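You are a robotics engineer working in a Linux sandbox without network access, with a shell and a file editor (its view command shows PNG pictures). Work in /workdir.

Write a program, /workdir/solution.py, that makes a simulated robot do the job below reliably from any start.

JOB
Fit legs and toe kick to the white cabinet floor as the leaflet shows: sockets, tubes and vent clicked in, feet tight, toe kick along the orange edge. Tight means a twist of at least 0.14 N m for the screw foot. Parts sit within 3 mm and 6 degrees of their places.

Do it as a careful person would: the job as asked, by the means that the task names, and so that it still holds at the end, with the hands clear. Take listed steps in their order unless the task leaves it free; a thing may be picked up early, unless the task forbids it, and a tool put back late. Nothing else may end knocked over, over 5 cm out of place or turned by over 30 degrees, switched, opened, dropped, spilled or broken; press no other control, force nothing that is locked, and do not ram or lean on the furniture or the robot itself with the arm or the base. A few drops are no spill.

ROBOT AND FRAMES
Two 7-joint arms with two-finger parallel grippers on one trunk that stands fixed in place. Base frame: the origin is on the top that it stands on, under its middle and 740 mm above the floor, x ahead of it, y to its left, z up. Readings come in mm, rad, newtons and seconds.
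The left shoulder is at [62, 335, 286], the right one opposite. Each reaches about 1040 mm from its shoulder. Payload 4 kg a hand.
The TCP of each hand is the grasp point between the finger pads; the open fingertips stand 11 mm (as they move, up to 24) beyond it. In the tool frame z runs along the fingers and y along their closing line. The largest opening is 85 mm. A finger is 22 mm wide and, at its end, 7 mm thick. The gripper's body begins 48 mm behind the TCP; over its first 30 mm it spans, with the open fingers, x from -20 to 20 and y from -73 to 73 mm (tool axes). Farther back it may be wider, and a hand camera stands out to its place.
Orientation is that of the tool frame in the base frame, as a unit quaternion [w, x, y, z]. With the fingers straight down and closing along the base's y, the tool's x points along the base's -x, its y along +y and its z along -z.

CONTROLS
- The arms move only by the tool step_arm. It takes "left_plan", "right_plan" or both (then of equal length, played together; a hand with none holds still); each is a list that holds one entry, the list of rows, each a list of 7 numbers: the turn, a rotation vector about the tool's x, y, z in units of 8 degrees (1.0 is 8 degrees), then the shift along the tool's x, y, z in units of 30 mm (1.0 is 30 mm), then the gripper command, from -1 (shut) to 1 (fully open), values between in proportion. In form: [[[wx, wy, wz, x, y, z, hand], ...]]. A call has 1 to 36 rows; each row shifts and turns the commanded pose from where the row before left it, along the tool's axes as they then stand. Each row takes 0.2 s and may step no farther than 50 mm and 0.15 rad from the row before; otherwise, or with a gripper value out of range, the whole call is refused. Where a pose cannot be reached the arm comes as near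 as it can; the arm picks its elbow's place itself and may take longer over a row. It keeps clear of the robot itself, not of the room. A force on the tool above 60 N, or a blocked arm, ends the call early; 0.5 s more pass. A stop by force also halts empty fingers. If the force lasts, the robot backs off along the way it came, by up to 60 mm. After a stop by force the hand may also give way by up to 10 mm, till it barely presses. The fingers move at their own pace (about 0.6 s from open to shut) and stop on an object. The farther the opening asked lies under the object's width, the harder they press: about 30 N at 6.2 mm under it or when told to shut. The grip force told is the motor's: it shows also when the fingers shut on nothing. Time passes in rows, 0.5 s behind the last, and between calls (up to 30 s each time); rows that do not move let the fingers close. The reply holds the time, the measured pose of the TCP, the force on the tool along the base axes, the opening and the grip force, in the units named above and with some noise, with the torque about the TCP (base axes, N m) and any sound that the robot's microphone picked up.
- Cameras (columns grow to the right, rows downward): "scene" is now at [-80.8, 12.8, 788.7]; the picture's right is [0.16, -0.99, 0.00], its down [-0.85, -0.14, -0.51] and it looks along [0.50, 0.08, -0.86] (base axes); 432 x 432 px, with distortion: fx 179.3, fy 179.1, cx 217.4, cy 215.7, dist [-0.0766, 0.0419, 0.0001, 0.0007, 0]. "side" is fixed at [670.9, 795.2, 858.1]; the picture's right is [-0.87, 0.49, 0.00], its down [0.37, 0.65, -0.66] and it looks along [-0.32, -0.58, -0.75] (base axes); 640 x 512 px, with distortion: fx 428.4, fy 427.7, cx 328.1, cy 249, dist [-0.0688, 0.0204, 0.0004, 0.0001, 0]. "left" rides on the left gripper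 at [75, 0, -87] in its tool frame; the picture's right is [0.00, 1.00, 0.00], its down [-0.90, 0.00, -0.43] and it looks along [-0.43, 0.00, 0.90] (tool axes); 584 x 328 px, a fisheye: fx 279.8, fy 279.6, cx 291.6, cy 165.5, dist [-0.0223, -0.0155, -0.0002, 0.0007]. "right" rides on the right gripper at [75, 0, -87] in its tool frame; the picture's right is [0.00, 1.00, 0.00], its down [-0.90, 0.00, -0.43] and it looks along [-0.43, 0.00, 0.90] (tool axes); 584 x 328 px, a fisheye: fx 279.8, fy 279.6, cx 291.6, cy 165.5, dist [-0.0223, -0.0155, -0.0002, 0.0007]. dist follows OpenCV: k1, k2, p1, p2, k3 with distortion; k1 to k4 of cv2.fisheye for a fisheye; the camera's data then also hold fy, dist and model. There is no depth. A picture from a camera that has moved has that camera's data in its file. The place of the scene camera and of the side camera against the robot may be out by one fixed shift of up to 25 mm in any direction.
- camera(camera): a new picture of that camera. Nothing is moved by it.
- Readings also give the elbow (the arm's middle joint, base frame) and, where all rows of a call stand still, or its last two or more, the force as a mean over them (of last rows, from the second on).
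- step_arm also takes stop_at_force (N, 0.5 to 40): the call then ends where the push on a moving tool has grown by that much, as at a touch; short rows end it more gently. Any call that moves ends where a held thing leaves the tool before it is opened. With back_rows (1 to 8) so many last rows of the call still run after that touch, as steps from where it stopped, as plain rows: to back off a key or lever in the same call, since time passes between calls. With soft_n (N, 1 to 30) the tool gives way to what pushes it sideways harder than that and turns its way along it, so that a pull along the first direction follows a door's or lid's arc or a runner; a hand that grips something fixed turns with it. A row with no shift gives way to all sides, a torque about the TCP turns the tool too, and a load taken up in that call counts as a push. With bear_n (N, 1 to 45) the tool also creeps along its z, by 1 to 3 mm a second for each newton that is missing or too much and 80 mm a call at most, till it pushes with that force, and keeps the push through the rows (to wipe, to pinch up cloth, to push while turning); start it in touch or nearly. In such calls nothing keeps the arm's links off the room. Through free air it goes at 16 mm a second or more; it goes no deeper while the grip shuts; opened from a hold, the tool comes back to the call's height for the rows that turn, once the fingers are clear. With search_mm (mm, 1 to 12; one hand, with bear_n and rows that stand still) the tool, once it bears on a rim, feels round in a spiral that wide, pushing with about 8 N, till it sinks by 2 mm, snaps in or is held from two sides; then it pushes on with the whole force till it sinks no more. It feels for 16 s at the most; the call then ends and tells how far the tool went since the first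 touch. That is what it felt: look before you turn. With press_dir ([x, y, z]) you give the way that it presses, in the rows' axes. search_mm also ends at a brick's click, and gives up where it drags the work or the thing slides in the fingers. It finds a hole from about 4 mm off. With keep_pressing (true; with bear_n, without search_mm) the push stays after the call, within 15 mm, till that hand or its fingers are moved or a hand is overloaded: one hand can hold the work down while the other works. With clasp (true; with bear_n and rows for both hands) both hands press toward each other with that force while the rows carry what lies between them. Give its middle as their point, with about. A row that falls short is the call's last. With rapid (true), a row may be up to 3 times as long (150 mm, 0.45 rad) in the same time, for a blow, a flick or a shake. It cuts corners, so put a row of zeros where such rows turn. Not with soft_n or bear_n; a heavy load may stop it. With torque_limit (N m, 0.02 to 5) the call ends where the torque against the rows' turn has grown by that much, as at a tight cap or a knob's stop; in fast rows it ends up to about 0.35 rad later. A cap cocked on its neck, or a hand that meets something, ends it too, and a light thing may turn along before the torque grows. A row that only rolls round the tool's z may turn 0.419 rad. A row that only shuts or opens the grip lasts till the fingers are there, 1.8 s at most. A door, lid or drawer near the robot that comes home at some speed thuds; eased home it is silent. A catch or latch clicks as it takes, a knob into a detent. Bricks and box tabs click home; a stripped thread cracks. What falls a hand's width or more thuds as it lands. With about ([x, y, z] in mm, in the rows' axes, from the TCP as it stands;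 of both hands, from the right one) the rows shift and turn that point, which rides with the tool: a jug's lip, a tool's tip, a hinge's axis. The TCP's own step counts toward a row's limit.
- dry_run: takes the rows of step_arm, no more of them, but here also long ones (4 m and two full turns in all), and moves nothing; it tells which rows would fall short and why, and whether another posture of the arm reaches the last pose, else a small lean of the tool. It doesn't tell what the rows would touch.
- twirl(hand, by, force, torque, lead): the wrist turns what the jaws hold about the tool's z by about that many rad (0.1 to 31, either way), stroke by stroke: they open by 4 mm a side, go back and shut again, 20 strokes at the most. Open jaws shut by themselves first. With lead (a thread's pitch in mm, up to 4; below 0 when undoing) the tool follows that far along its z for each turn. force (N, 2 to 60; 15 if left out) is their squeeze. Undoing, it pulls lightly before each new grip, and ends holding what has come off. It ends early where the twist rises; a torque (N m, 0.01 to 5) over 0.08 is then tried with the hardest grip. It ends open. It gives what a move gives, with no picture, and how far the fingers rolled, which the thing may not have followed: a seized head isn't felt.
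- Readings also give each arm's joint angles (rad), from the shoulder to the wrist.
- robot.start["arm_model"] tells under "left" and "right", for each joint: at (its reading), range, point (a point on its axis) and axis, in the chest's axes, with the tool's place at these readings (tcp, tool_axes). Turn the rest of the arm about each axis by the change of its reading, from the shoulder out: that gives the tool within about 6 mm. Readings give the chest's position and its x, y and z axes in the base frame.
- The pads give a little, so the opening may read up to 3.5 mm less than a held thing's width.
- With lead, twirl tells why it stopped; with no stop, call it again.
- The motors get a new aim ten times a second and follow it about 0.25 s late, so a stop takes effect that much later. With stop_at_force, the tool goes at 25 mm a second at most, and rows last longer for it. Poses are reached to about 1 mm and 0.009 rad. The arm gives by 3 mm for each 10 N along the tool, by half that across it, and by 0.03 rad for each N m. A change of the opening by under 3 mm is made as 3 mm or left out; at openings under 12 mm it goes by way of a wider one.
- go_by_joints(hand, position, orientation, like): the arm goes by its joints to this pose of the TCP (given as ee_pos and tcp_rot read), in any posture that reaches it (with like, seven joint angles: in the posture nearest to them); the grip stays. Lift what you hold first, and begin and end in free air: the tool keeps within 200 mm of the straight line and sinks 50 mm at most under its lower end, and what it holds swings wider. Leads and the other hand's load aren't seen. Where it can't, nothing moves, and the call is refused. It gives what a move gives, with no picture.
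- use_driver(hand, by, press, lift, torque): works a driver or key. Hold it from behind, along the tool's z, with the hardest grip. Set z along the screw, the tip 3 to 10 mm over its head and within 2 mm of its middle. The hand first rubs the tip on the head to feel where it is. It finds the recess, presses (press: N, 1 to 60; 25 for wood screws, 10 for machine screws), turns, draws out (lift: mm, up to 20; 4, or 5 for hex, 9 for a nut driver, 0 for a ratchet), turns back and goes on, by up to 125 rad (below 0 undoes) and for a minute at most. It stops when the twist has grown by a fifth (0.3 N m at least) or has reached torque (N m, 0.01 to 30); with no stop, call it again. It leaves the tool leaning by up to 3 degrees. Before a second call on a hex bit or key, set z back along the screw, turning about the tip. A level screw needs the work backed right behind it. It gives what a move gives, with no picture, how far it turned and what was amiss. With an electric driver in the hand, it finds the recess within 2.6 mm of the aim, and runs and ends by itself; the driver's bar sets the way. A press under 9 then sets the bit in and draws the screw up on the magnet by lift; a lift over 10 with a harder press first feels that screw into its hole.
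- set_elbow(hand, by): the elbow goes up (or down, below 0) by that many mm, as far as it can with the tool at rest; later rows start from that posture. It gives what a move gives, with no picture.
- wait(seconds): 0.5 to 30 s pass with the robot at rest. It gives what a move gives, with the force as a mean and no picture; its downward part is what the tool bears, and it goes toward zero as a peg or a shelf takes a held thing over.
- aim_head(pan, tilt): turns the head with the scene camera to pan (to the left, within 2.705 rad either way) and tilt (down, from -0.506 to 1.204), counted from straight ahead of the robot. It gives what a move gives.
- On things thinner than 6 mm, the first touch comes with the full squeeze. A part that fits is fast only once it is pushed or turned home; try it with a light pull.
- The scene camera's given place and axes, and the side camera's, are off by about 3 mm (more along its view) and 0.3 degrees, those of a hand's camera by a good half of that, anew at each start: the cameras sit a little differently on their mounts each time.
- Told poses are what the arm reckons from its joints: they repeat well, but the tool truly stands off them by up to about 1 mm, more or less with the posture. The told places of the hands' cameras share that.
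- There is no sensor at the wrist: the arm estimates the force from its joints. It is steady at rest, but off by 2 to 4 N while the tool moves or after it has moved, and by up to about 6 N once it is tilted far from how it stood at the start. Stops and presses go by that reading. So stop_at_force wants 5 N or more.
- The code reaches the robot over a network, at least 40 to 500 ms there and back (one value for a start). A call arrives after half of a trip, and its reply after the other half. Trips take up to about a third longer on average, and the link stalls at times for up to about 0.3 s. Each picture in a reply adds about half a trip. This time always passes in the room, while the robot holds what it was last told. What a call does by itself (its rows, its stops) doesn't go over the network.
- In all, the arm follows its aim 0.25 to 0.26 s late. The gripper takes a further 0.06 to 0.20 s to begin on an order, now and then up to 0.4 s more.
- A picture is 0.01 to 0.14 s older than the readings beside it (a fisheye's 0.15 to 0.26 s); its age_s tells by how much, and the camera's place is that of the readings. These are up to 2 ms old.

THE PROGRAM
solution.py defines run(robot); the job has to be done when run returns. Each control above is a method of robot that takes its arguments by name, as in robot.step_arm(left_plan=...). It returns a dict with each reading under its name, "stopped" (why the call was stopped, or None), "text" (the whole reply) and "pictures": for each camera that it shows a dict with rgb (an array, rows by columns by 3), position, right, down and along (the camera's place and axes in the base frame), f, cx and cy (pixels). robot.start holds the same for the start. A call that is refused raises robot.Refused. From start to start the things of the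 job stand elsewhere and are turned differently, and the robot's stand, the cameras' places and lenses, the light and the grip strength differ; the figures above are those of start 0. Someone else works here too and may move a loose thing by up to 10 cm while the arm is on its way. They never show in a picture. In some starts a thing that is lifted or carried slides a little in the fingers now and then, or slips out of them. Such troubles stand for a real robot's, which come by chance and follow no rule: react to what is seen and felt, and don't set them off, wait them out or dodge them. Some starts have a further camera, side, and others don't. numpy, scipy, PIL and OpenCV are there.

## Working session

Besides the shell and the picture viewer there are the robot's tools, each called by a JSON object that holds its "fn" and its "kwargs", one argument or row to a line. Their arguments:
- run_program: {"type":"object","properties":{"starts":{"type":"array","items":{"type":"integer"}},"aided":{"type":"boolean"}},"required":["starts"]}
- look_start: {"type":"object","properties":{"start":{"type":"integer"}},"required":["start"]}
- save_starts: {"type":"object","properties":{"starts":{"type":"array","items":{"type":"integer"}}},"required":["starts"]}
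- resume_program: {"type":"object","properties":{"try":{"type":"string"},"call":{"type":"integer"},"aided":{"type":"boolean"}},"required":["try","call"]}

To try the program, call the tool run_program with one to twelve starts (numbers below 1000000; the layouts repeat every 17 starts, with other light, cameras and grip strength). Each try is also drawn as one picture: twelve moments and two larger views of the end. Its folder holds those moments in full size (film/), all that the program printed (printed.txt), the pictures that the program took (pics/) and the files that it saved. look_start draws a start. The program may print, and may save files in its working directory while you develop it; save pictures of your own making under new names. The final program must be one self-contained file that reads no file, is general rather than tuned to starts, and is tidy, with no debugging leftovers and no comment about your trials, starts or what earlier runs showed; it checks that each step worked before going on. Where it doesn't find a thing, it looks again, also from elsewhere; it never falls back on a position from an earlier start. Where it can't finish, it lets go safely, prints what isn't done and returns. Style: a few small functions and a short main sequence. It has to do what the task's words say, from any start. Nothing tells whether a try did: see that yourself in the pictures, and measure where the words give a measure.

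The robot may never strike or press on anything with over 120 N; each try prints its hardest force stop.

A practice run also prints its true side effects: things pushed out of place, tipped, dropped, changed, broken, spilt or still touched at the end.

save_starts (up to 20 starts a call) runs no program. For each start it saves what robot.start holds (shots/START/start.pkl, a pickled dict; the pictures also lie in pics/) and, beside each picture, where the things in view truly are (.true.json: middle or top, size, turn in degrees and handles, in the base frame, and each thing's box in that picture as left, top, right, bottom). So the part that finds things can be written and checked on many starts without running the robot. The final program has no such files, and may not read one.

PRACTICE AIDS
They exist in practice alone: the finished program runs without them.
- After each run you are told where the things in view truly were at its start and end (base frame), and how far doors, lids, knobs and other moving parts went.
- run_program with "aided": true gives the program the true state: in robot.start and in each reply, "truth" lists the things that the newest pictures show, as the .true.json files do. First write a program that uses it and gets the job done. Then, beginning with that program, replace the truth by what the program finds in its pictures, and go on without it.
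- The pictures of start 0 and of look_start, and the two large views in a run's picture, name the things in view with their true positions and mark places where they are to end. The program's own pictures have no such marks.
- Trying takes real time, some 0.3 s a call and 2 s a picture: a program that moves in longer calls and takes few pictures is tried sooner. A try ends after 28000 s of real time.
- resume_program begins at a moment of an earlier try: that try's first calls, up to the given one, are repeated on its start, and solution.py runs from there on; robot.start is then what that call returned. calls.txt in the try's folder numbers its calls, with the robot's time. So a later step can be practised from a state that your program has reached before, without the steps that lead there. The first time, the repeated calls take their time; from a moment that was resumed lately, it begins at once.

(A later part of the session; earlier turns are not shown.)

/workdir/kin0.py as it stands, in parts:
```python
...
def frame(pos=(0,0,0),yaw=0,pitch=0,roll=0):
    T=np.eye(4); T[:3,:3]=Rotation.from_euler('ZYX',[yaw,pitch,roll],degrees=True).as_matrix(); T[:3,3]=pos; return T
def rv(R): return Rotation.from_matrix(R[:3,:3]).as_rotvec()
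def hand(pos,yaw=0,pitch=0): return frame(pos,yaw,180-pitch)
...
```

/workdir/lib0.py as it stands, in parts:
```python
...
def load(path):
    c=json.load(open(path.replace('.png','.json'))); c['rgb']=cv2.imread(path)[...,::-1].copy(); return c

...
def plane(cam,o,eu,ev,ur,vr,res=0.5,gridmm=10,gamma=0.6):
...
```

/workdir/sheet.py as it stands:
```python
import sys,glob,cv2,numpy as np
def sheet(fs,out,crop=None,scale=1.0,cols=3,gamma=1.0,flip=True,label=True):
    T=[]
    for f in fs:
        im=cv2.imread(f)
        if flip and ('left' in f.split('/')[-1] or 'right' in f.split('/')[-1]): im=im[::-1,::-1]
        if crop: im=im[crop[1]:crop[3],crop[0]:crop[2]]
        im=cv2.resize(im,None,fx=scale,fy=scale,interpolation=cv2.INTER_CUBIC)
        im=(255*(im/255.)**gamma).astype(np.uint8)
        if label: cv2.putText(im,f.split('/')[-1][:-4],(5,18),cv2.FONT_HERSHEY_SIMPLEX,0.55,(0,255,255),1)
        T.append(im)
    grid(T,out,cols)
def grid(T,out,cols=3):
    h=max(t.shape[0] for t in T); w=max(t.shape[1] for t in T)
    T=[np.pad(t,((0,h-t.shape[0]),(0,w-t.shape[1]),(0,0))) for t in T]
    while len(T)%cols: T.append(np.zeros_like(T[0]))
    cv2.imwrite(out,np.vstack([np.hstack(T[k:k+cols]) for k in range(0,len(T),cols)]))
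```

```bash
cd /workdir; cat kin0.py > ex0.py; cat >> ex0.py <<'E'
inv=np.linalg.inv
def up(T,d): T=T.copy(); T[2,3]+=d; return T
class X:
    def __init__(s,robot):
        s.r=robot; s.last=robot.start
        s.g={h:(-1.0 if robot.start[h+'_grasp_force']>5 else robot.start[h+'_width']/42.6-1) for h in ('left','right')}
        s.g={h:min(v,1.0) for h,v in s.g.items()}
        s.aim={h:s.pose(h) for h in s.g}
    def pose(s,h):
        r=s.last; T=np.eye(4); T[:3,:3]=Rotation.from_quat(r[h+'_tcp_rot'],scalar_first=True).as_matrix(); T[:3,3]=r[h+'_ee_pos']; return T
    def log(s,h,tag):
        r=s.last; ex={k:v for k,v in r.items() if not k.startswith(('left_','right_','chest','head','left j','right j')) and k not in('text','pictures','time_s','truth') and v is not None}
        print('%.0f'%r['time_s'],h[0],tag,r[h+'_ee_pos'],'F',r[h+'_ft_force'],'M',r[h+'_torque'],'w',r[h+'_width'],r[h+'_grasp_force'],ex or '')
    def rows(s,h,rows,tag=None,**kw):
        for i in range(0,len(rows),36):
            s.last=s.r.step_arm(**{h+'_plan':[[[float(x) for x in r] for r in rows[i:i+36]]]},**kw)
            if s.last['stopped']: break
        s.aim[h]=s.pose(h)
        if tag or s.last['stopped']: s.log(h,tag)
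    def go(s,h,*Ts,step=45,tag=None,w=None,**kw):
        if w is not None: s.g[h]=w/42.5-1
        A=s.aim[h]; rows=[]
        for T in Ts:
            r=rv(inv(A)@T); d=T[:3,3]-A[:3,3]
            n=max(1,int(np.ceil(max(np.linalg.norm(d)/step,np.linalg.norm(r)/0.145))))
            for i in range(n):
                Ri=A[:3,:3]@cv2.Rodrigues(r*i/n)[0]
                rows.append([*np.degrees(r/n)/8,*(Ri.T@d/n/30),s.g[h]])
            A=T
        s.rows(h,rows,tag,**kw)
        e=np.linalg.norm(s.pose(h)[:3,3]-A[:3,3])
        if not kw and e<2.5: s.aim[h]=A
        elif not kw: s.log(h,'SHORT %.1f'%e)
    def grip(s,h,w,tag='grip'):
        s.g[h]=w/42.5-1; a=s.aim[h]; s.rows(h,[[0,0,0,0,0,0,s.g[h]]]*2,tag); s.aim[h]=a
    def still(s,h,n,tag,**kw): s.rows(h,[[0,0,0,0,0,0,s.g[h]]]*n,tag,**kw)
    def cam(s,h):
        r=s.r.camera(camera=h)
        return r
def pan(x,y,z=0): return (frame([350,147,0],8)@[x,y,z,1])[:3]
E
cat ex0.py > solution.py; cat >> solution.py <<'E'
def run(robot):
    t0=time.time()
    b=X(robot); L='left'; R='right'
    G=hand([257,416,39],0,-8)
    b.go(L,hand([400,300,250]),up(G,80),w=70)
    b.go(L,G,step=20); b.grip(L,0)
    rel=inv(b.pose(L))@frame([257,416,0],129-90)
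    S=frame(pan(-59,-125,18),8)@inv(rel)
    b.go(L,up(G,80),up(S,80),up(S,25))
    print('real',time.time()-t0)
    r=b.cam(L)
    print('real',time.time()-t0)
    print([t for t in r['truth'] if t['centre'][2]>40 and 'sock' in t['name']], pan(-59,-125))
    b.go(L,up(S,-14),step=3,tag='touch',stop_at_force=8)
    b.still(L,5,'bear10',bear_n=10)
    b.still(L,5,'bear20',bear_n=20)
    b.still(L,5,'bear35',bear_n=35)
    b.still(L,3,'rest')
    b.grip(L,70)
    b.go(L,up(S,80))
    r=b.cam(L)
    print([t for t in r['truth'] if 'sock' in t['name']])
    print('real',time.time()-t0)
E
```

```text
(no output)
```

{"fn": "run_program", "kwargs": {
  "starts": [0],
  "aided": true
}}

```text
start 0: the program ran to its end; ended at 27 s after 13 calls; force stops 0; side effects: none; picture: runs/007_start0/film.png
truly, at the start (base frame, mm): cabinet floor middle [350.0, 147.0, 9.0], turned -82.0 degrees; toe kick clip middle [420.0, 456.0, 14.0], turned 112.0 degrees; toe kick clip middle [396.0, 645.0, 14.0], turned -13.0 degrees; toe kick board middle [515.0, -170.0, 50.0], turned -90.0 degrees; leg socket middle [137.0, 174.0, 19.0], turned -8.0 degrees; leg tube middle [265.0, -236.0, 15.0], turned -38.0 degrees; screw foot middle [138.0, -153.0, 22.0], turned 24.0 degrees; leg socket middle [136.0, 435.0, 19.0], turned 111.0 degrees; leg tube middle [136.0, 81.0, 15.0], turned -136.0 degrees; screw foot middle [211.0, -371.0, 22.0], turned -49.0 degrees; leg socket middle [162.0, 335.0, 19.0], turned 75.0 degrees; leg tube middle [244.0, -116.0, 15.0], turned 134.0 degrees; screw foot middle [369.0, -283.0, 22.0], turned -63.0 degrees; leg socket middle [257.0, 416.0, 19.0], turned 129.0 degrees; leg tube middle [311.0, -140.0, 15.0], turned 79.0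 degrees; screw foot middle [364.0, -384.0, 22.0], turned -57.0 degrees
truly, at the end (base frame, mm): cabinet floor middle [350.0, 147.0, 9.0], turned -83.0 degrees; toe kick clip middle [420.0, 456.0, 14.0], turned 112.0 degrees; toe kick clip middle [396.0, 645.0, 14.0], turned -13.0 degrees; toe kick board middle [515.0, -170.0, 50.0], turned -90.0 degrees; leg socket middle [137.0, 174.0, 19.0], turned -8.0 degrees; leg tube middle [265.0, -236.0, 15.0], turned -38.0 degrees; screw foot middle [138.0, -153.0, 22.0], turned 24.0 degrees; leg socket middle [136.0, 435.0, 19.0], turned 111.0 degrees; leg tube middle [136.0, 81.0, 15.0], turned -136.0 degrees; screw foot middle [211.0, -371.0, 22.0], turned -49.0 degrees; leg socket middle [162.0, 335.0, 19.0], turned 75.0 degrees; leg tube middle [244.0, -116.0, 15.0], turned 134.0 degrees; screw foot middle [369.0, -283.0, 22.0], turned -63.0 degrees; leg socket middle [308.0, 15.0, 27.0], turned 97.0 degrees; leg tube middle [311.0, -140.0, 15.0], turned 79.0 degrees; screw foot middle [364.0, -384.0, 22.0], turned -57.0 degrees
8 l grip [257.3, 415.8, 40.0] F [0.8, 0.9, 0.1] M [-0.14, 0.19, 0.13] w 49.6 30.1 
real 10.365967750549316
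real 12.286776304244995
[{'name': 'leg socket', 'centre': [308.0, 15.0, 62.0], 'size': [48.0, 48.0, 37.0], 'yaw': 98.0, 'tilt': 0, 'foot_top_z': [44.0, 81.0]}] [308.97082156  15.00527845   0.        ]
16 l touch [309.3, 15.2, 52.6] F [0.7, -1.6, -3.5] M [0.14, -0.04, -0.11] w 49.6 29.5 {'stopped': "stopped in row 12 (left hand): the force on the tool changed by as much as was asked; the commanded pose now lies on the row's line, as far along as the tool got", 'stopped in row 12 (left hand)': "the force on the tool changed by as much as was asked; the commanded pose now lies on the row's line, as far along as the tool got"}
17 l bear10 [309.4, 14.5, 52.9] F [0.3, 1.1, 9.9] M [-0.06, 0.04, 0.06] w 47.2 29.5 
19 l bear20 [309.6, 15.0, 50.2] F [0.9, 3.9, 21.2] M [-0.07, 0.18, 0.14] w 46.8 29.3 
21 l bear35 [309.8, 15.4, 49.7] F [1.0, 6.3, 35.2] M [-0.37, 0.27, 0.16] w 46.8 28.7 
23 l rest [309.8, 15.4, 49.6] F [0.9, 6.4, 35.2] M [-0.37, 0.25, 0.18] w 46.8 29.5 
25 l grip [309.6, 15.4, 49.7] F [0.4, -0.4, -0.1] M [-0.01, 0.15, 0.12] w 70.8 0.2 
26 l SHORT 16.2 [306.3, 14.2, 122.1] F [-0.1, -0.3, -0.3] M [0.03, -0.02, -0.1] w 70.8 0.0 
[{'name': 'leg socket', 'centre': [137.0, 174.0, 19.0], 'size': [48.0, 48.0, 37.0], 'yaw': -8.0, 'tilt': 0, 'foot_top_z': [0.0, 37.0]}, {'name': 'leg socket', 'centre': [136.0, 435.0, 19.0], 'size': [48.0, 48.0, 37.0], 'yaw': 111.0, 'tilt': 0, 'foot_top_z': [0.0, 37.0]}, {'name': 'leg socket', 'centre': [162.0, 335.0, 19.0], 'size': [48.0, 48.0, 37.0], 'yaw': 75.0, 'tilt': 0, 'foot_top_z': [0.0, 37.0]}, {'name': 'leg socket', 'centre': [308.0, 15.0, 27.0], 'size': [48.0, 48.0, 37.0], 'yaw': 97.0, 'tilt': 3, 'foot_top_z': [7.0, 47.0]}]
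real 40.885459899902344
```

```bash
cd /workdir; cat runs/007_start0/calls.txt; cat ex0.py > solution.py; cat >> solution.py <<'E'
def run(robot):
    b=X(robot); L='left'; R='right'
    b.still(L,2,'start')
    b.go(R,hand([320,-330,250],45),hand([320,-220,150],90,30),hand([310,-70,85],90,45))
    b.cam(R)
    S=hand([308.5,15,0],8)
    b.go(L,up(S,100),w=30,tag='over')
    b.go(L,up(S,55),step=4,tag='touch',stop_at_force=8)
    b.cam(R)
    for f in (10,20,30,40):
        b.still(L,5,'bear%d'%f,bear_n=f)
    print(b.last['text'])
    r=b.cam(R)
    print([t for t in r['truth'] if 'sock' in t['name'] and t['centre'][2]>20])
    b.go(L,up(b.pose(L),20),tag='up20')
    b.go(L,up(b.pose(L),20),tag='up20')
    r=b.cam(R)
    print([t for t in r['truth'] if 'sock' in t['name'] and t['centre'][2]>20])
E
```

```text
1 3.8 s step_arm
2 5.6 s step_arm
3 7.8 s step_arm
4 11.6 s step_arm
5 12.0 s camera
6 15.5 s step_arm
7 17.4 s step_arm
8 19.3 s step_arm
9 21.2 s step_arm
10 22.7 s step_arm
11 24.6 s step_arm
12 26.0 s step_arm
13 26.4 s camera
```

{"fn": "resume_program", "kwargs": {
  "try": "007_start0",
  "call": 13,
  "aided": true
}}

```text
start 0: the program ran to its end; ended at 51 s after 14 calls; force stops 0; side effects: none; picture: runs/008_start0/film.png
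truly, at the start (base frame, mm): cabinet floor middle [350.0, 147.0, 9.0], turned -82.0 degrees; toe kick clip middle [420.0, 456.0, 14.0], turned 112.0 degrees; toe kick clip middle [396.0, 645.0, 14.0], turned -13.0 degrees; toe kick board middle [515.0, -170.0, 50.0], turned -90.0 degrees; leg socket middle [137.0, 174.0, 19.0], turned -8.0 degrees; leg tube middle [265.0, -236.0, 15.0], turned -38.0 degrees; screw foot middle [138.0, -153.0, 22.0], turned 24.0 degrees; leg socket middle [136.0, 435.0, 19.0], turned 111.0 degrees; leg tube middle [136.0, 81.0, 15.0], turned -136.0 degrees; screw foot middle [211.0, -371.0, 22.0], turned -49.0 degrees; leg socket middle [162.0, 335.0, 19.0], turned 75.0 degrees; leg tube middle [244.0, -116.0, 15.0], turned 134.0 degrees; screw foot middle [369.0, -283.0, 22.0], turned -63.0 degrees; leg socket middle [257.0, 416.0, 19.0], turned 129.0 degrees; leg tube middle [311.0, -140.0, 15.0], turned 79.0 degrees; screw foot middle [364.0, -384.0, 22.0], turned -57.0 degrees
truly, at the end (base frame, mm): cabinet floor middle [350.0, 147.0, 9.0], turned -83.0 degrees; toe kick clip middle [420.0, 456.0, 14.0], turned 112.0 degrees; toe kick clip middle [396.0, 645.0, 14.0], turned -13.0 degrees; toe kick board middle [515.0, -170.0, 50.0], turned -90.0 degrees; leg socket middle [137.0, 174.0, 19.0], turned -8.0 degrees; leg tube middle [265.0, -236.0, 15.0], turned -38.0 degrees; screw foot middle [138.0, -153.0, 22.0], turned 24.0 degrees; leg socket middle [136.0, 435.0, 19.0], turned 111.0 degrees; leg tube middle [136.0, 81.0, 15.0], turned -136.0 degrees; screw foot middle [211.0, -371.0, 22.0], turned -49.0 degrees; leg socket middle [162.0, 335.0, 19.0], turned 75.0 degrees; leg tube middle [244.0, -116.0, 15.0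], turned 134.0 degrees; screw foot middle [369.0, -283.0, 22.0], turned -63.0 degrees; leg socket middle [308.0, 16.0, 26.0], turned 97.0 degrees; leg tube middle [311.0, -140.0, 15.0], turned 79.0 degrees; screw foot middle [364.0, -384.0, 22.0], turned -57.0 degrees
force on the tool changed by as much as was asked; the commanded pose now lies on the row's line, as far along as the tool got", 'heard': 'snap', 'stopped in row 11 (left hand)': "the force on the tool changed by as much as was asked; the commanded pose now lies on the row's line, as far along as the tool got"}
41 l bear10 [309.3, 13.2, 67.4] F [0.7, -1.2, 7.8] M [0.21, 0.21, 0.18] w 30.4 1.1 
44 l bear20 [309.3, 12.5, 67.2] F [-1.0, -1.0, 17.0] M [0.36, 0.35, 0.21] w 29.6 0.0 
46 l bear30 [309.4, 12.2, 67.0] F [-1.8, 1.0, 30.3] M [0.55, 0.35, 0.22] w 29.2 4.0 
48 l bear40 [309.5, 11.7, 66.7] F [-2.8, 1.4, 39.8] M [0.74, 0.41, 0.22] w 29.6 5.4 
time_s: 47.5
left_ee_pos: [309.5, 11.7, 66.7]
left_tcp_rot: [0.005, -0.069, 0.998, 0.004]
left_ft_force: [-2.8, 1.4, 39.8]
left_mean force: [-3.09, 1.98, 38.99]
left_torque: [0.74, 0.41, 0.22]
left_width: 29.6
left_grasp_force: 5.4
left_joint angles: [0.489, 0.679, -0.616, 1.958, 0.618, 0.702, 1.513]
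left_elbow: [294.1, 213.1, 615.0]
right_ee_pos: [309.5, -70.5, 84.7]
right_tcp_rot: [-0.271, 0.655, -0.653, -0.269]
right_ft_force: [0.5, -0.3, 0.3]
right_mean force: [0.44, -0.31, 0.31]
right_torque: [-0.01, 0.25, 0.24]
right_width: 85.2
right_grasp_force: 0.1
right_joint angles: [0.122, 0.663, -0.051, 2.499, -1.763, 0.757, 0.042]
right_elbow: [317.0, -304.1, 618.1]
left joints allow a turn about the tool's z of: [2.094, -6.283]
chest position: [-0.2, -0.1, 285.8]
chest axes: [[1.0, 0.0, 0.0004], [0.0, 1.0, 0.0], [-0.0004, 0.0, 1.0]]
head pan, tilt: [0.161, 1.035]
[{'name': 'leg socket', 'centre': [308.0, 16.0, 25.0], 'size': [48.0, 48.0, 37.0], 'yaw': 97.0, 'tilt': 0, 'foot_top_z': [7.0, 44.0]}]
49 l up20 [308.8, 15.6, 68.6] F [1.0, -1.0, 0.0] M [0.16, 0.09, 0.12] w 29.6 0.1 {'stopped': 'stopped in row 1 (left hand): the held thing left the tool; the commanded pose is now the measured one', 'stopped in row 1 (left hand)': 'the held thing left the tool; the commanded pose is now the measured one'}
49 l SHORT 18.5 [308.8, 15.6, 68.6] F [1.0, -1.0, 0.0] M [0.16, 0.09, 0.12] w 29.6 0.1 {'stopped': 'stopped in row 1 (left hand): the held thing left the tool; the commanded pose is now the measured one', 'stopped in row 1 (left hand)': 'the held thing left the tool; the commanded pose is now the measured one'}
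50 l up20 [308.9, 15.4, 88.9] F [0.8, -1.1, -0.8] M [0.18, 0.13, 0.05] w 30.4 0.0 
[{'name': 'leg socket', 'centre': [308.0, 16.0, 26.0], 'size': [48.0, 48.0, 37.0], 'yaw': 97.0, 'tilt': 0, 'foot_top_z': [7.0, 44.0]}]
```

```bash
cd /workdir; cut -c1-220 runs/008_start0/printed.txt | head -4; python3 -c "
from sheet import *
from lib0 import *
fs=sorted(glob.glob('runs/008_start0/pics/*right.png'))[-4:]
print(fs)
sheet(fs[:2]+fs[3:],'v/a.png',(172,30,412,234),2.4,3,0.5)
c=load(fs[-1])
cv2.imwrite('v/b.png',np.hstack([plane(load(f),[308.3,15.5,0],[1,0,0],[0,0,1],(-40,40),(0,70),0.12,5,0.5) for f in (fs[0],fs[-1])]))
"
```

```text
28 l start [306.0, 14.2, 121.7] F [-0.3, -0.3, -0.5] M [0.02, -0.03, -0.09] w 70.8 0.0 
35 l over [308.4, 15.0, 100.3] F [1.3, -0.1, -0.3] M [0.0, 0.25, 0.02] w 30.8 0.1 
38 l touch [308.7, 15.3, 68.3] F [1.3, 0.0, 0.2] M [0.14, 0.24, 0.1] w 30.8 0.0 {'stopped': "stopped in row 11 (left hand): the force on the tool changed by as much as was asked; the commanded pose now lies on the row's 
41 l bear10 [309.3, 13.2, 67.4] F [0.7, -1.2, 7.8] M [0.21, 0.21, 0.18] w 30.4 1.1 
['runs/008_start0/pics/022_right.png', 'runs/008_start0/pics/027_right.png', 'runs/008_start0/pics/033_right.png', 'runs/008_start0/pics/037_right.png']
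```

View /workdir/v/a.png

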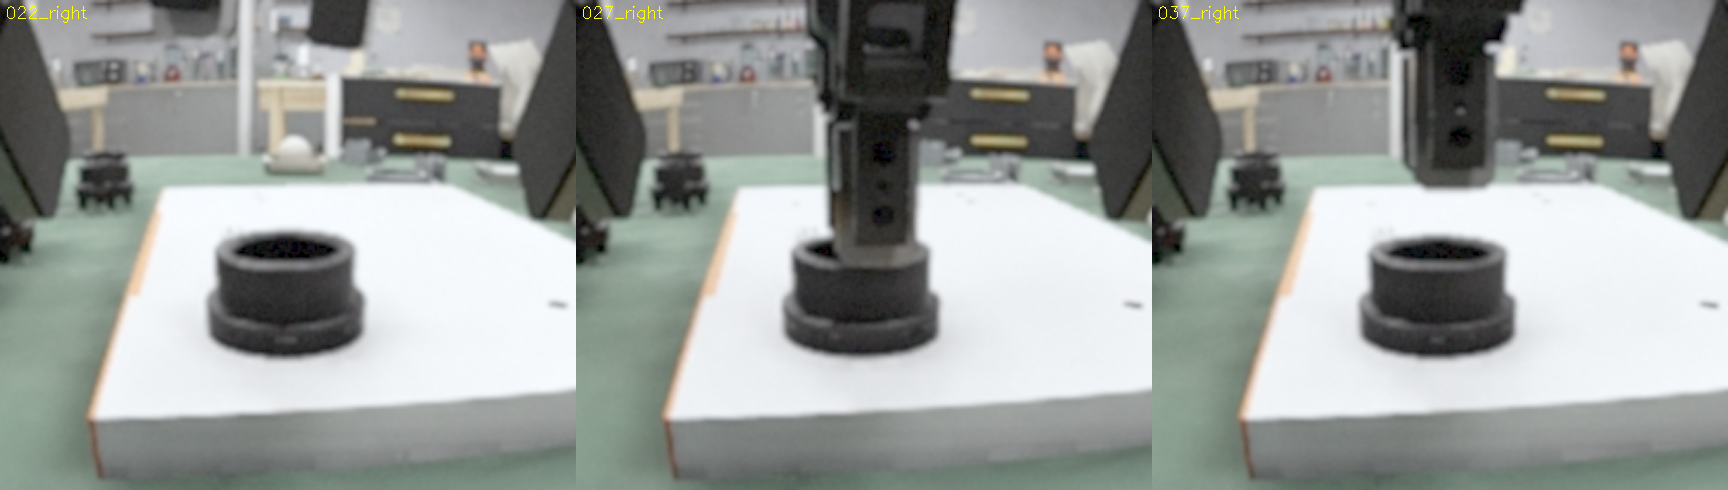

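```bash
cd /workdir; tail -2 runs/008_start0/calls.txt; python3 - <<'E'
s=open('ex0.py').read()
s=s.replace("""if not k.startswith(('left_','right_','chest','head','left j','right j')) and k not in('text','pictures','time_s','truth') and v is not None}""","""if not k.startswith(('left_','right_','chest','head','left j','right j','stopped ')) and k not in('text','pictures','time_s','truth') and v is not None}
        if 'stopped' in ex: ex['stopped']=ex['stopped'][:70]""")
s=s.replace("""    def cam(s,h):
        r=s.r.camera(camera=h)
""","""    def cam(s,h,name=None,near=(308,15)):
        r=s.r.camera(camera=h)
        if name: print([(t['centre'],t['yaw'],t['tilt'],t['foot_top_z']) for t in r['truth'] if name in t['name'] and np.hypot(t['centre'][0]-near[0],t['centre'][1]-near[1])<60])
""")
open('ex0.py','w').write(s)
E
cat ex0.py > solution.py; cat >> solution.py <<'E'
def run(robot):
    b=X(robot); L='left'; R='right'
    b.go(R,hand([320,-200,150],90,30),hand([320,-250,250],134))
    C=np.array([308.3,15.5,0])
    # clip
    ring=np.array([420,456,0])-10.5*np.array([np.cos(np.radians(22)),np.sin(np.radians(22)),0])
    G=hand(ring+[0,0,22],22)
    b.go(L,hand([308,15,160],8),up(G,120),up(G,50),w=75); b.cam(L)
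    b.go(L,G,step=15); b.grip(L,0)
    S=hand(C+[0,0,40],188)
    b.go(L,up(G,100),up(hand(C,100),150),up(S,40)); b.cam(L,'clip')
    b.go(L,up(S,-4),step=3,stop_at_force=8,tag='clip down')
    b.grip(L,75); b.go(L,up(S,60)); b.cam(L,'clip')
    b.go(L,hand([330,100,250],90),hand([330,150,280],0),hand([330,150,330],-90,45),w=55)
    # tube
    T=frame([244,-116,15.5],134)
    G=T@hand([-15,0,10.5])
    b.go(R,up(G,70),w=50); b.cam(R)
    b.go(R,G,step=15); b.grip(R,0)
    H=hand([330,-20,220],90,45)
    b.go(R,up(G,150),H); b.cam(R)
    T=H@inv(G)@T
    K=T@frame([37.5,0,0],0,-90); 
    print(K.round(2)); print(hand([0,0,0],-90,45).round(2))
    K[:3,:3]=hand([0,0,0],-90,45)[:3,:3]
    b.go(L,K@frame([0,0,-60])); b.cam(L)
    b.go(L,K,step=15,tag='at'); b.grip(L,0); b.log(R,'giver'); b.grip(R,55)
    b.go(R,H@frame([0,0,-60]),tag='away'); b.cam(R); b.cam(L)
    b.go(R,hand([340,-330,220],45))
    S=hand(C+[0,0,44+75],0)
    b.go(L,up(S,100),up(S,15)); b.cam(L,'tube')
    b.go(L,up(S,-35),step=2,stop_at_force=8,tag='tube down')
    a=b.pose(L)
    for d in (3,6,9):
        b.go(L,up(a,-d),step=1,tag='press%d'%d,stop_at_force=35)
        b.aim[L]=up(a,-d)
    b.go(L,a,tag='back')
    b.grip(L,55); b.go(L,up(S,60)); b.cam(L,'tube')
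E
```

```text
26 50.4 s step_arm
27 50.8 s camera
```

{"fn": "resume_program", "kwargs": {
  "try": "008_start0",
  "call": 27,
  "aided": true
}}

```text
start 0: the program ran to its end; ended at 146 s after 41 calls; force stops 0; side effects: none; picture: runs/009_start0/film.png
truly, at the start (base frame, mm): cabinet floor middle [350.0, 147.0, 9.0], turned -82.0 degrees; toe kick clip middle [420.0, 456.0, 14.0], turned 112.0 degrees; toe kick clip middle [396.0, 645.0, 14.0], turned -13.0 degrees; toe kick board middle [515.0, -170.0, 50.0], turned -90.0 degrees; leg socket middle [137.0, 174.0, 19.0], turned -8.0 degrees; leg tube middle [265.0, -236.0, 15.0], turned -38.0 degrees; screw foot middle [138.0, -153.0, 22.0], turned 24.0 degrees; leg socket middle [136.0, 435.0, 19.0], turned 111.0 degrees; leg tube middle [136.0, 81.0, 15.0], turned -136.0 degrees; screw foot middle [211.0, -371.0, 22.0], turned -49.0 degrees; leg socket middle [162.0, 335.0, 19.0], turned 75.0 degrees; leg tube middle [244.0, -116.0, 15.0], turned 134.0 degrees; screw foot middle [369.0, -283.0, 22.0], turned -63.0 degrees; leg socket middle [257.0, 416.0, 19.0], turned 129.0 degrees; leg tube middle [311.0, -140.0, 15.0], turned 79.0 degrees; screw foot middle [364.0, -384.0, 22.0], turned -57.0 degrees
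truly, at the end (base frame, mm): cabinet floor middle [344.0, 112.0, 9.0], turned -80.0 degrees; toe kick clip middle [422.0, 429.0, 39.0], turned 27.0 degrees; toe kick clip middle [396.0, 645.0, 14.0], turned -13.0 degrees; toe kick board middle [515.0, -170.0, 50.0], turned -90.0 degrees; leg socket middle [137.0, 174.0, 19.0], turned -8.0 degrees; leg tube middle [265.0, -236.0, 15.0], turned -38.0 degrees; screw foot middle [138.0, -153.0, 22.0], turned 24.0 degrees; leg socket middle [136.0, 435.0, 19.0], turned 111.0 degrees; leg tube middle [136.0, 81.0, 15.0], turned -136.0 degrees; screw foot middle [211.0, -371.0, 22.0], turned -49.0 degrees; leg socket middle [162.0, 335.0, 19.0], turned 75.0 degrees; leg tube middle [343.0, 69.0, 34.0], turned -24.0 degrees; screw foot middle [369.0, -283.0, 22.0], turned -63.0 degrees; leg socket middle [309.0, -23.0, 27.0], turned 100.0 degrees; leg tube middle [311.0, -140.0, 15.0], turned 79.0 degrees; screw foot middle [364.0, -384.0, 22.0], turned -57.0 degrees
3 [403.6, 423.5, 123.8] F [0.9, 0.1, -0.1] M [0.03, 0.24, -0.08] w 0.0 24.5 {'stopped': 'stopped in row 4 (left hand): the held thing left the tool; the comman'}
[]
95 l clip down [314.8, 48.5, 45.6] F [-0.2, -0.5, -0.8] M [0.05, 0.01, 0.11] w 0.0 24.0 {'stopped': 'stopped in row 27 (left hand): the force on the tool changed by as muc'}
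97 l grip [315.4, 50.4, 44.1] F [0.4, 3.7, -2.4] M [-0.11, 0.06, 0.05] w 74.4 0.0 
[]
108 l SHORT 2.7 [328.0, 150.8, 328.3] F [1.5, 1.5, -0.2] M [-0.09, 0.21, -0.25] w 55.2 0.0 
114 r grip [254.8, -126.6, 25.3] F [0.8, -0.3, 0.6] M [-0.03, 0.35, 0.07] w 30.8 29.8 
[[ -0.    -1.    -0.   330.  ]
 [ -0.71   0.    -0.71  24.55]
 [  0.71  -0.    -0.71 249.7 ]
 [  0.     0.     0.     1.  ]]
[[-0.    1.    0.    0.  ]
 [ 0.71  0.   -0.71  0.  ]
 [-0.71  0.   -0.71  0.  ]
 [ 0.    0.    0.    1.  ]]
121 l at [329.3, 25.6, 249.6] F [0.5, 0.8, 1.0] M [0.05, 0.26, -0.04] w 55.2 0.0 
123 l grip [329.6, 25.8, 249.9] F [2.7, 1.2, 1.5] M [0.07, 0.2, 0.02] w 30.8 29.4 
123 r giver [330.1, -20.1, 219.3] F [-2.4, -1.1, -0.3] M [-0.1, 0.24, 0.21] w 30.8 30.3 
124 r grip [330.6, -20.3, 219.7] F [-0.4, -1.1, -0.7] M [0.16, 0.32, -0.03] w 54.8 0.0 
126 r away [330.7, -62.9, 262.9] F [0.5, -0.3, -0.6] M [0.1, 0.35, 0.25] w 54.8 0.0 
133 l SHORT 89.1 [311.8, 17.2, 223.0] F [0.4, -0.8, -0.6] M [0.08, 0.13, -0.03] w 30.8 29.6 {'left hand out of reach, approached as far as the arm can': 'row 12 (row 12: joint 1 at its end (1 is at the shoulder); short by 4.0 mm and 0.14 rad)'}
[([315.0, 14.0, 185.0], -8.0, 9, [144.0, 225.0])]
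137 l tube down [313.9, 17.9, 212.7] F [0.7, -0.1, -0.1] M [-0.01, 0.14, 0.13] w 30.8 30.1 {'left hand out of reach, approached as far as the arm can': 'row 5 (row 5: joint 1 at its end (1 is at the shoulder); short by 4.0 mm and 0.017 rad)'}
138 l press3 [314.4, 17.7, 210.2] F [-0.1, -0.7, -0.3] M [0.04, 0.11, 0.07] w 30.8 29.7 
140 l press6 [314.3, 17.7, 207.7] F [0.6, -0.6, -0.5] M [0.06, 0.16, 0.08] w 30.8 29.9 
141 l press9 [315.9, 17.7, 204.8] F [0.4, -0.6, 0.2] M [0.1, 0.14, 0.06] w 30.8 29.6 
142 l back [313.6, 17.4, 213.1] F [0.8, -0.2, -0.5] M [0.11, 0.2, -0.07] w 30.8 29.3 
144 l grip [313.8, 17.3, 213.0] F [0.8, -0.1, -0.5] M [0.09, 0.2, -0.06] w 55.2 0.0 {'heard': 'thud'}
145 l SHORT 33.0 [314.4, 17.7, 211.4] F [0.7, 0.3, -0.2] M [-0.02, 0.21, -0.01] w 55.2 0.1 {'left hand out of reach, approached as far as the arm can': 'row 1 (row 1: joint 1 at its end (1 is at the shoulder); short by 15.0 mm and 0.07 rad)'}
[]
```

```bash
cd /workdir; cut -c1-220 runs/009_start0/printed.txt; tail -1 runs/009_start0/calls.txt;  python3 -c "
from sheet import *
fs=sorted(glob.glob('runs/009_start0/pics/*.png'))[-10:]
sheet(fs,'v/a.png',(142,0,442,234),1.5,4,0.6)"
```

```text
62 l grip [410.1, 452.3, 22.3] F [-0.1, 0.2, -0.6] M [0.09, 0.09, 0.1] w 57.2 29.5 
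64 l None [403.6, 423.5, 123.8] F [0.9, 0.1, -0.1] M [0.03, 0.24, -0.08] w 0.0 24.5 {'stopped': 'stopped in row 4 (left hand): the held thing left the tool; the comman'}
64 l SHORT 421.3 [403.6, 423.5, 123.8] F [0.9, 0.1, -0.1] M [0.03, 0.24, -0.08] w 0.0 24.5 {'stopped': 'stopped in row 4 (left hand): the held thing left the tool; the comman'}
[]
95 l clip down [314.8, 48.5, 45.6] F [-0.2, -0.5, -0.8] M [0.05, 0.01, 0.11] w 0.0 24.0 {'stopped': 'stopped in row 27 (left hand): the force on the tool changed by as muc'}
97 l grip [315.4, 50.4, 44.1] F [0.4, 3.7, -2.4] M [-0.11, 0.06, 0.05] w 74.4 0.0 
[]
108 l SHORT 2.7 [328.0, 150.8, 328.3] F [1.5, 1.5, -0.2] M [-0.09, 0.21, -0.25] w 55.2 0.0 
114 r grip [254.8, -126.6, 25.3] F [0.8, -0.3, 0.6] M [-0.03, 0.35, 0.07] w 30.8 29.8 
[[ -0.    -1.    -0.   330.  ]
 [ -0.71   0.    -0.71  24.55]
 [  0.71  -0.    -0.71 249.7 ]
 [  0.     0.     0.     1.  ]]
[[-0.    1.    0.    0.  ]
 [ 0.71  0.   -0.71  0.  ]
 [-0.71  0.   -0.71  0.  ]
 [ 0.    0.    0.    1.  ]]
121 l at [329.3, 25.6, 249.6] F [0.5, 0.8, 1.0] M [0.05, 0.26, -0.04] w 55.2 0.0 
123 l grip [329.6, 25.8, 249.9] F [2.7, 1.2, 1.5] M [0.07, 0.2, 0.02] w 30.8 29.4 
123 r giver [330.1, -20.1, 219.3] F [-2.4, -1.1, -0.3] M [-0.1, 0.24, 0.21] w 30.8 30.3 
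124 r grip [330.6, -20.3, 219.7] F [-0.4, -1.1, -0.7] M [0.16, 0.32, -0.03] w 54.8 0.0 
126 r away [330.7, -62.9, 262.9] F [0.5, -0.3, -0.6] M [0.1, 0.35, 0.25] w 54.8 0.0 
133 l SHORT 89.1 [311.8, 17.2, 223.0] F [0.4, -0.8, -0.6] M [0.08, 0.13, -0.03] w 30.8 29.6 {'left hand out of reach, approached as far as the arm can': 'row 12 (row 12: joint 1 at its end (1 is at the shoulder); short b
[([315.0, 14.0, 185.0], -8.0, 9, [144.0, 225.0])]
137 l tube down [313.9, 17.9, 212.7] F [0.7, -0.1, -0.1] M [-0.01, 0.14, 0.13] w 30.8 30.1 {'left hand out of reach, approached as far as the arm can': 'row 5 (row 5: joint 1 at its end (1 is at the shoulder); short by 4
138 l press3 [314.4, 17.7, 210.2] F [-0.1, -0.7, -0.3] M [0.04, 0.11, 0.07] w 30.8 29.7 
140 l press6 [314.3, 17.7, 207.7] F [0.6, -0.6, -0.5] M [0.06, 0.16, 0.08] w 30.8 29.9 
141 l press9 [315.9, 17.7, 204.8] F [0.4, -0.6, 0.2] M [0.1, 0.14, 0.06] w 30.8 29.6 
142 l back [313.6, 17.4, 213.1] F [0.8, -0.2, -0.5] M [0.11, 0.2, -0.07] w 30.8 29.3 
144 l grip [313.8, 17.3, 213.0] F [0.8, -0.1, -0.5] M [0.09, 0.2, -0.06] w 55.2 0.0 {'heard': 'thud'}
145 l SHORT 33.0 [314.4, 17.7, 211.4] F [0.7, 0.3, -0.2] M [-0.02, 0.21, -0.01] w 55.2 0.1 {'left hand out of reach, approached as far as the arm can': 'row 1 (row 1: joint 1 at its end (1 is at the shoulder); short by 1
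[]
68 145.5 s camera
```

View /workdir/v/a.png

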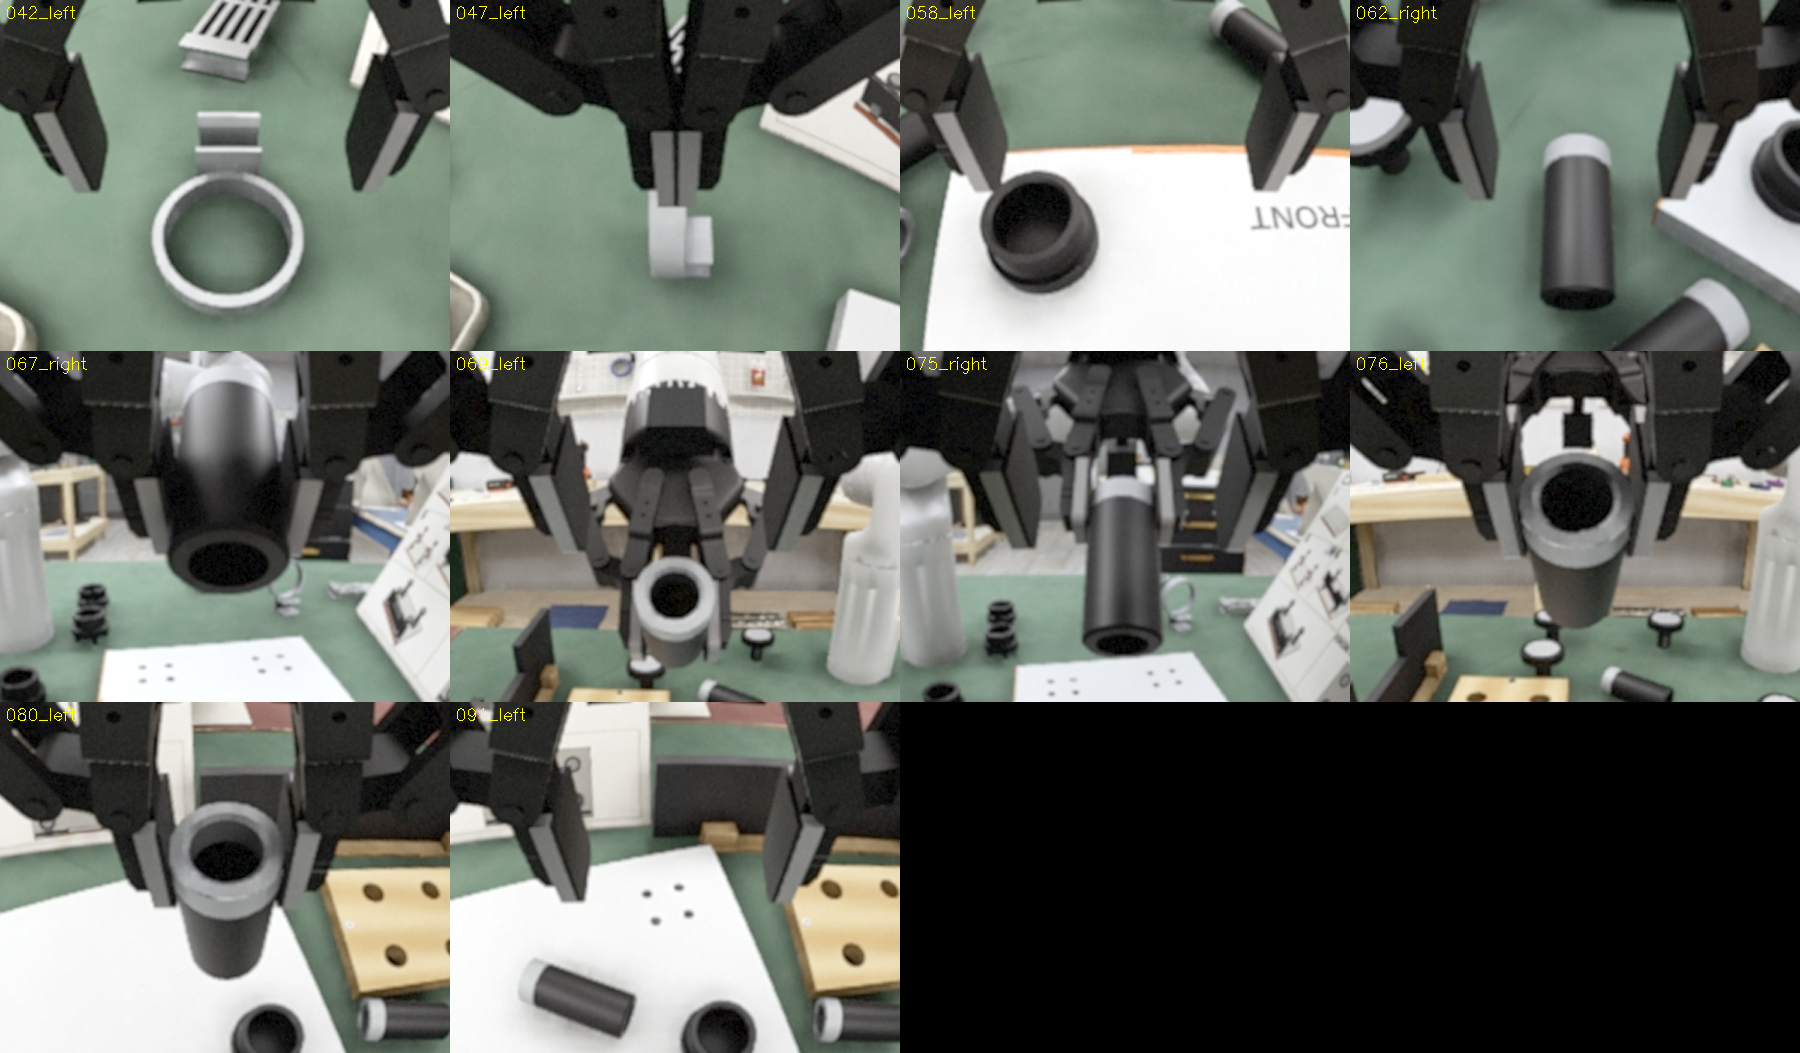

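```bash
cd /workdir; cat ex0.py > solution.py; cat >> solution.py <<'E'
def run(robot):
    t0=time.time()
    b=X(robot); L='left'; R='right'
    c=min([t for t in robot.start['truth'] if 'clip' in t['name']],key=lambda t:np.hypot(t['centre'][0]-400,t['centre'][1]-380))
    b.go(L,hand([380,c['centre'][1],280]))
    for k in range(5):
        y=c['yaw']-90
        ring=np.array([*c['centre'][:2],0])-10.5*np.array([np.cos(np.radians(y)),np.sin(np.radians(y)),0])
        y=(y+50)%180-50
        G=hand(ring+[0,0,22.0],y)
        b.go(L,up(G,120),up(G,30),w=75)
        b.go(L,G,step=15); b.grip(L,0 if k%2==0 else 53)
        b.go(L,up(G,120),tag='up',step=45 if k<3 else 20)
        if b.last['stopped']: break
        b.go(L,up(G,120)@frame([0,60,0]),up(G,120),up(G,10),up(G,1),tag='down')
        if b.last['stopped']: break
        b.grip(L,75,None)
    b.go(L,up(G,120)); b.cam(L)
    print('real',time.time()-t0, time.time())
E
```

```text
(no output)
```

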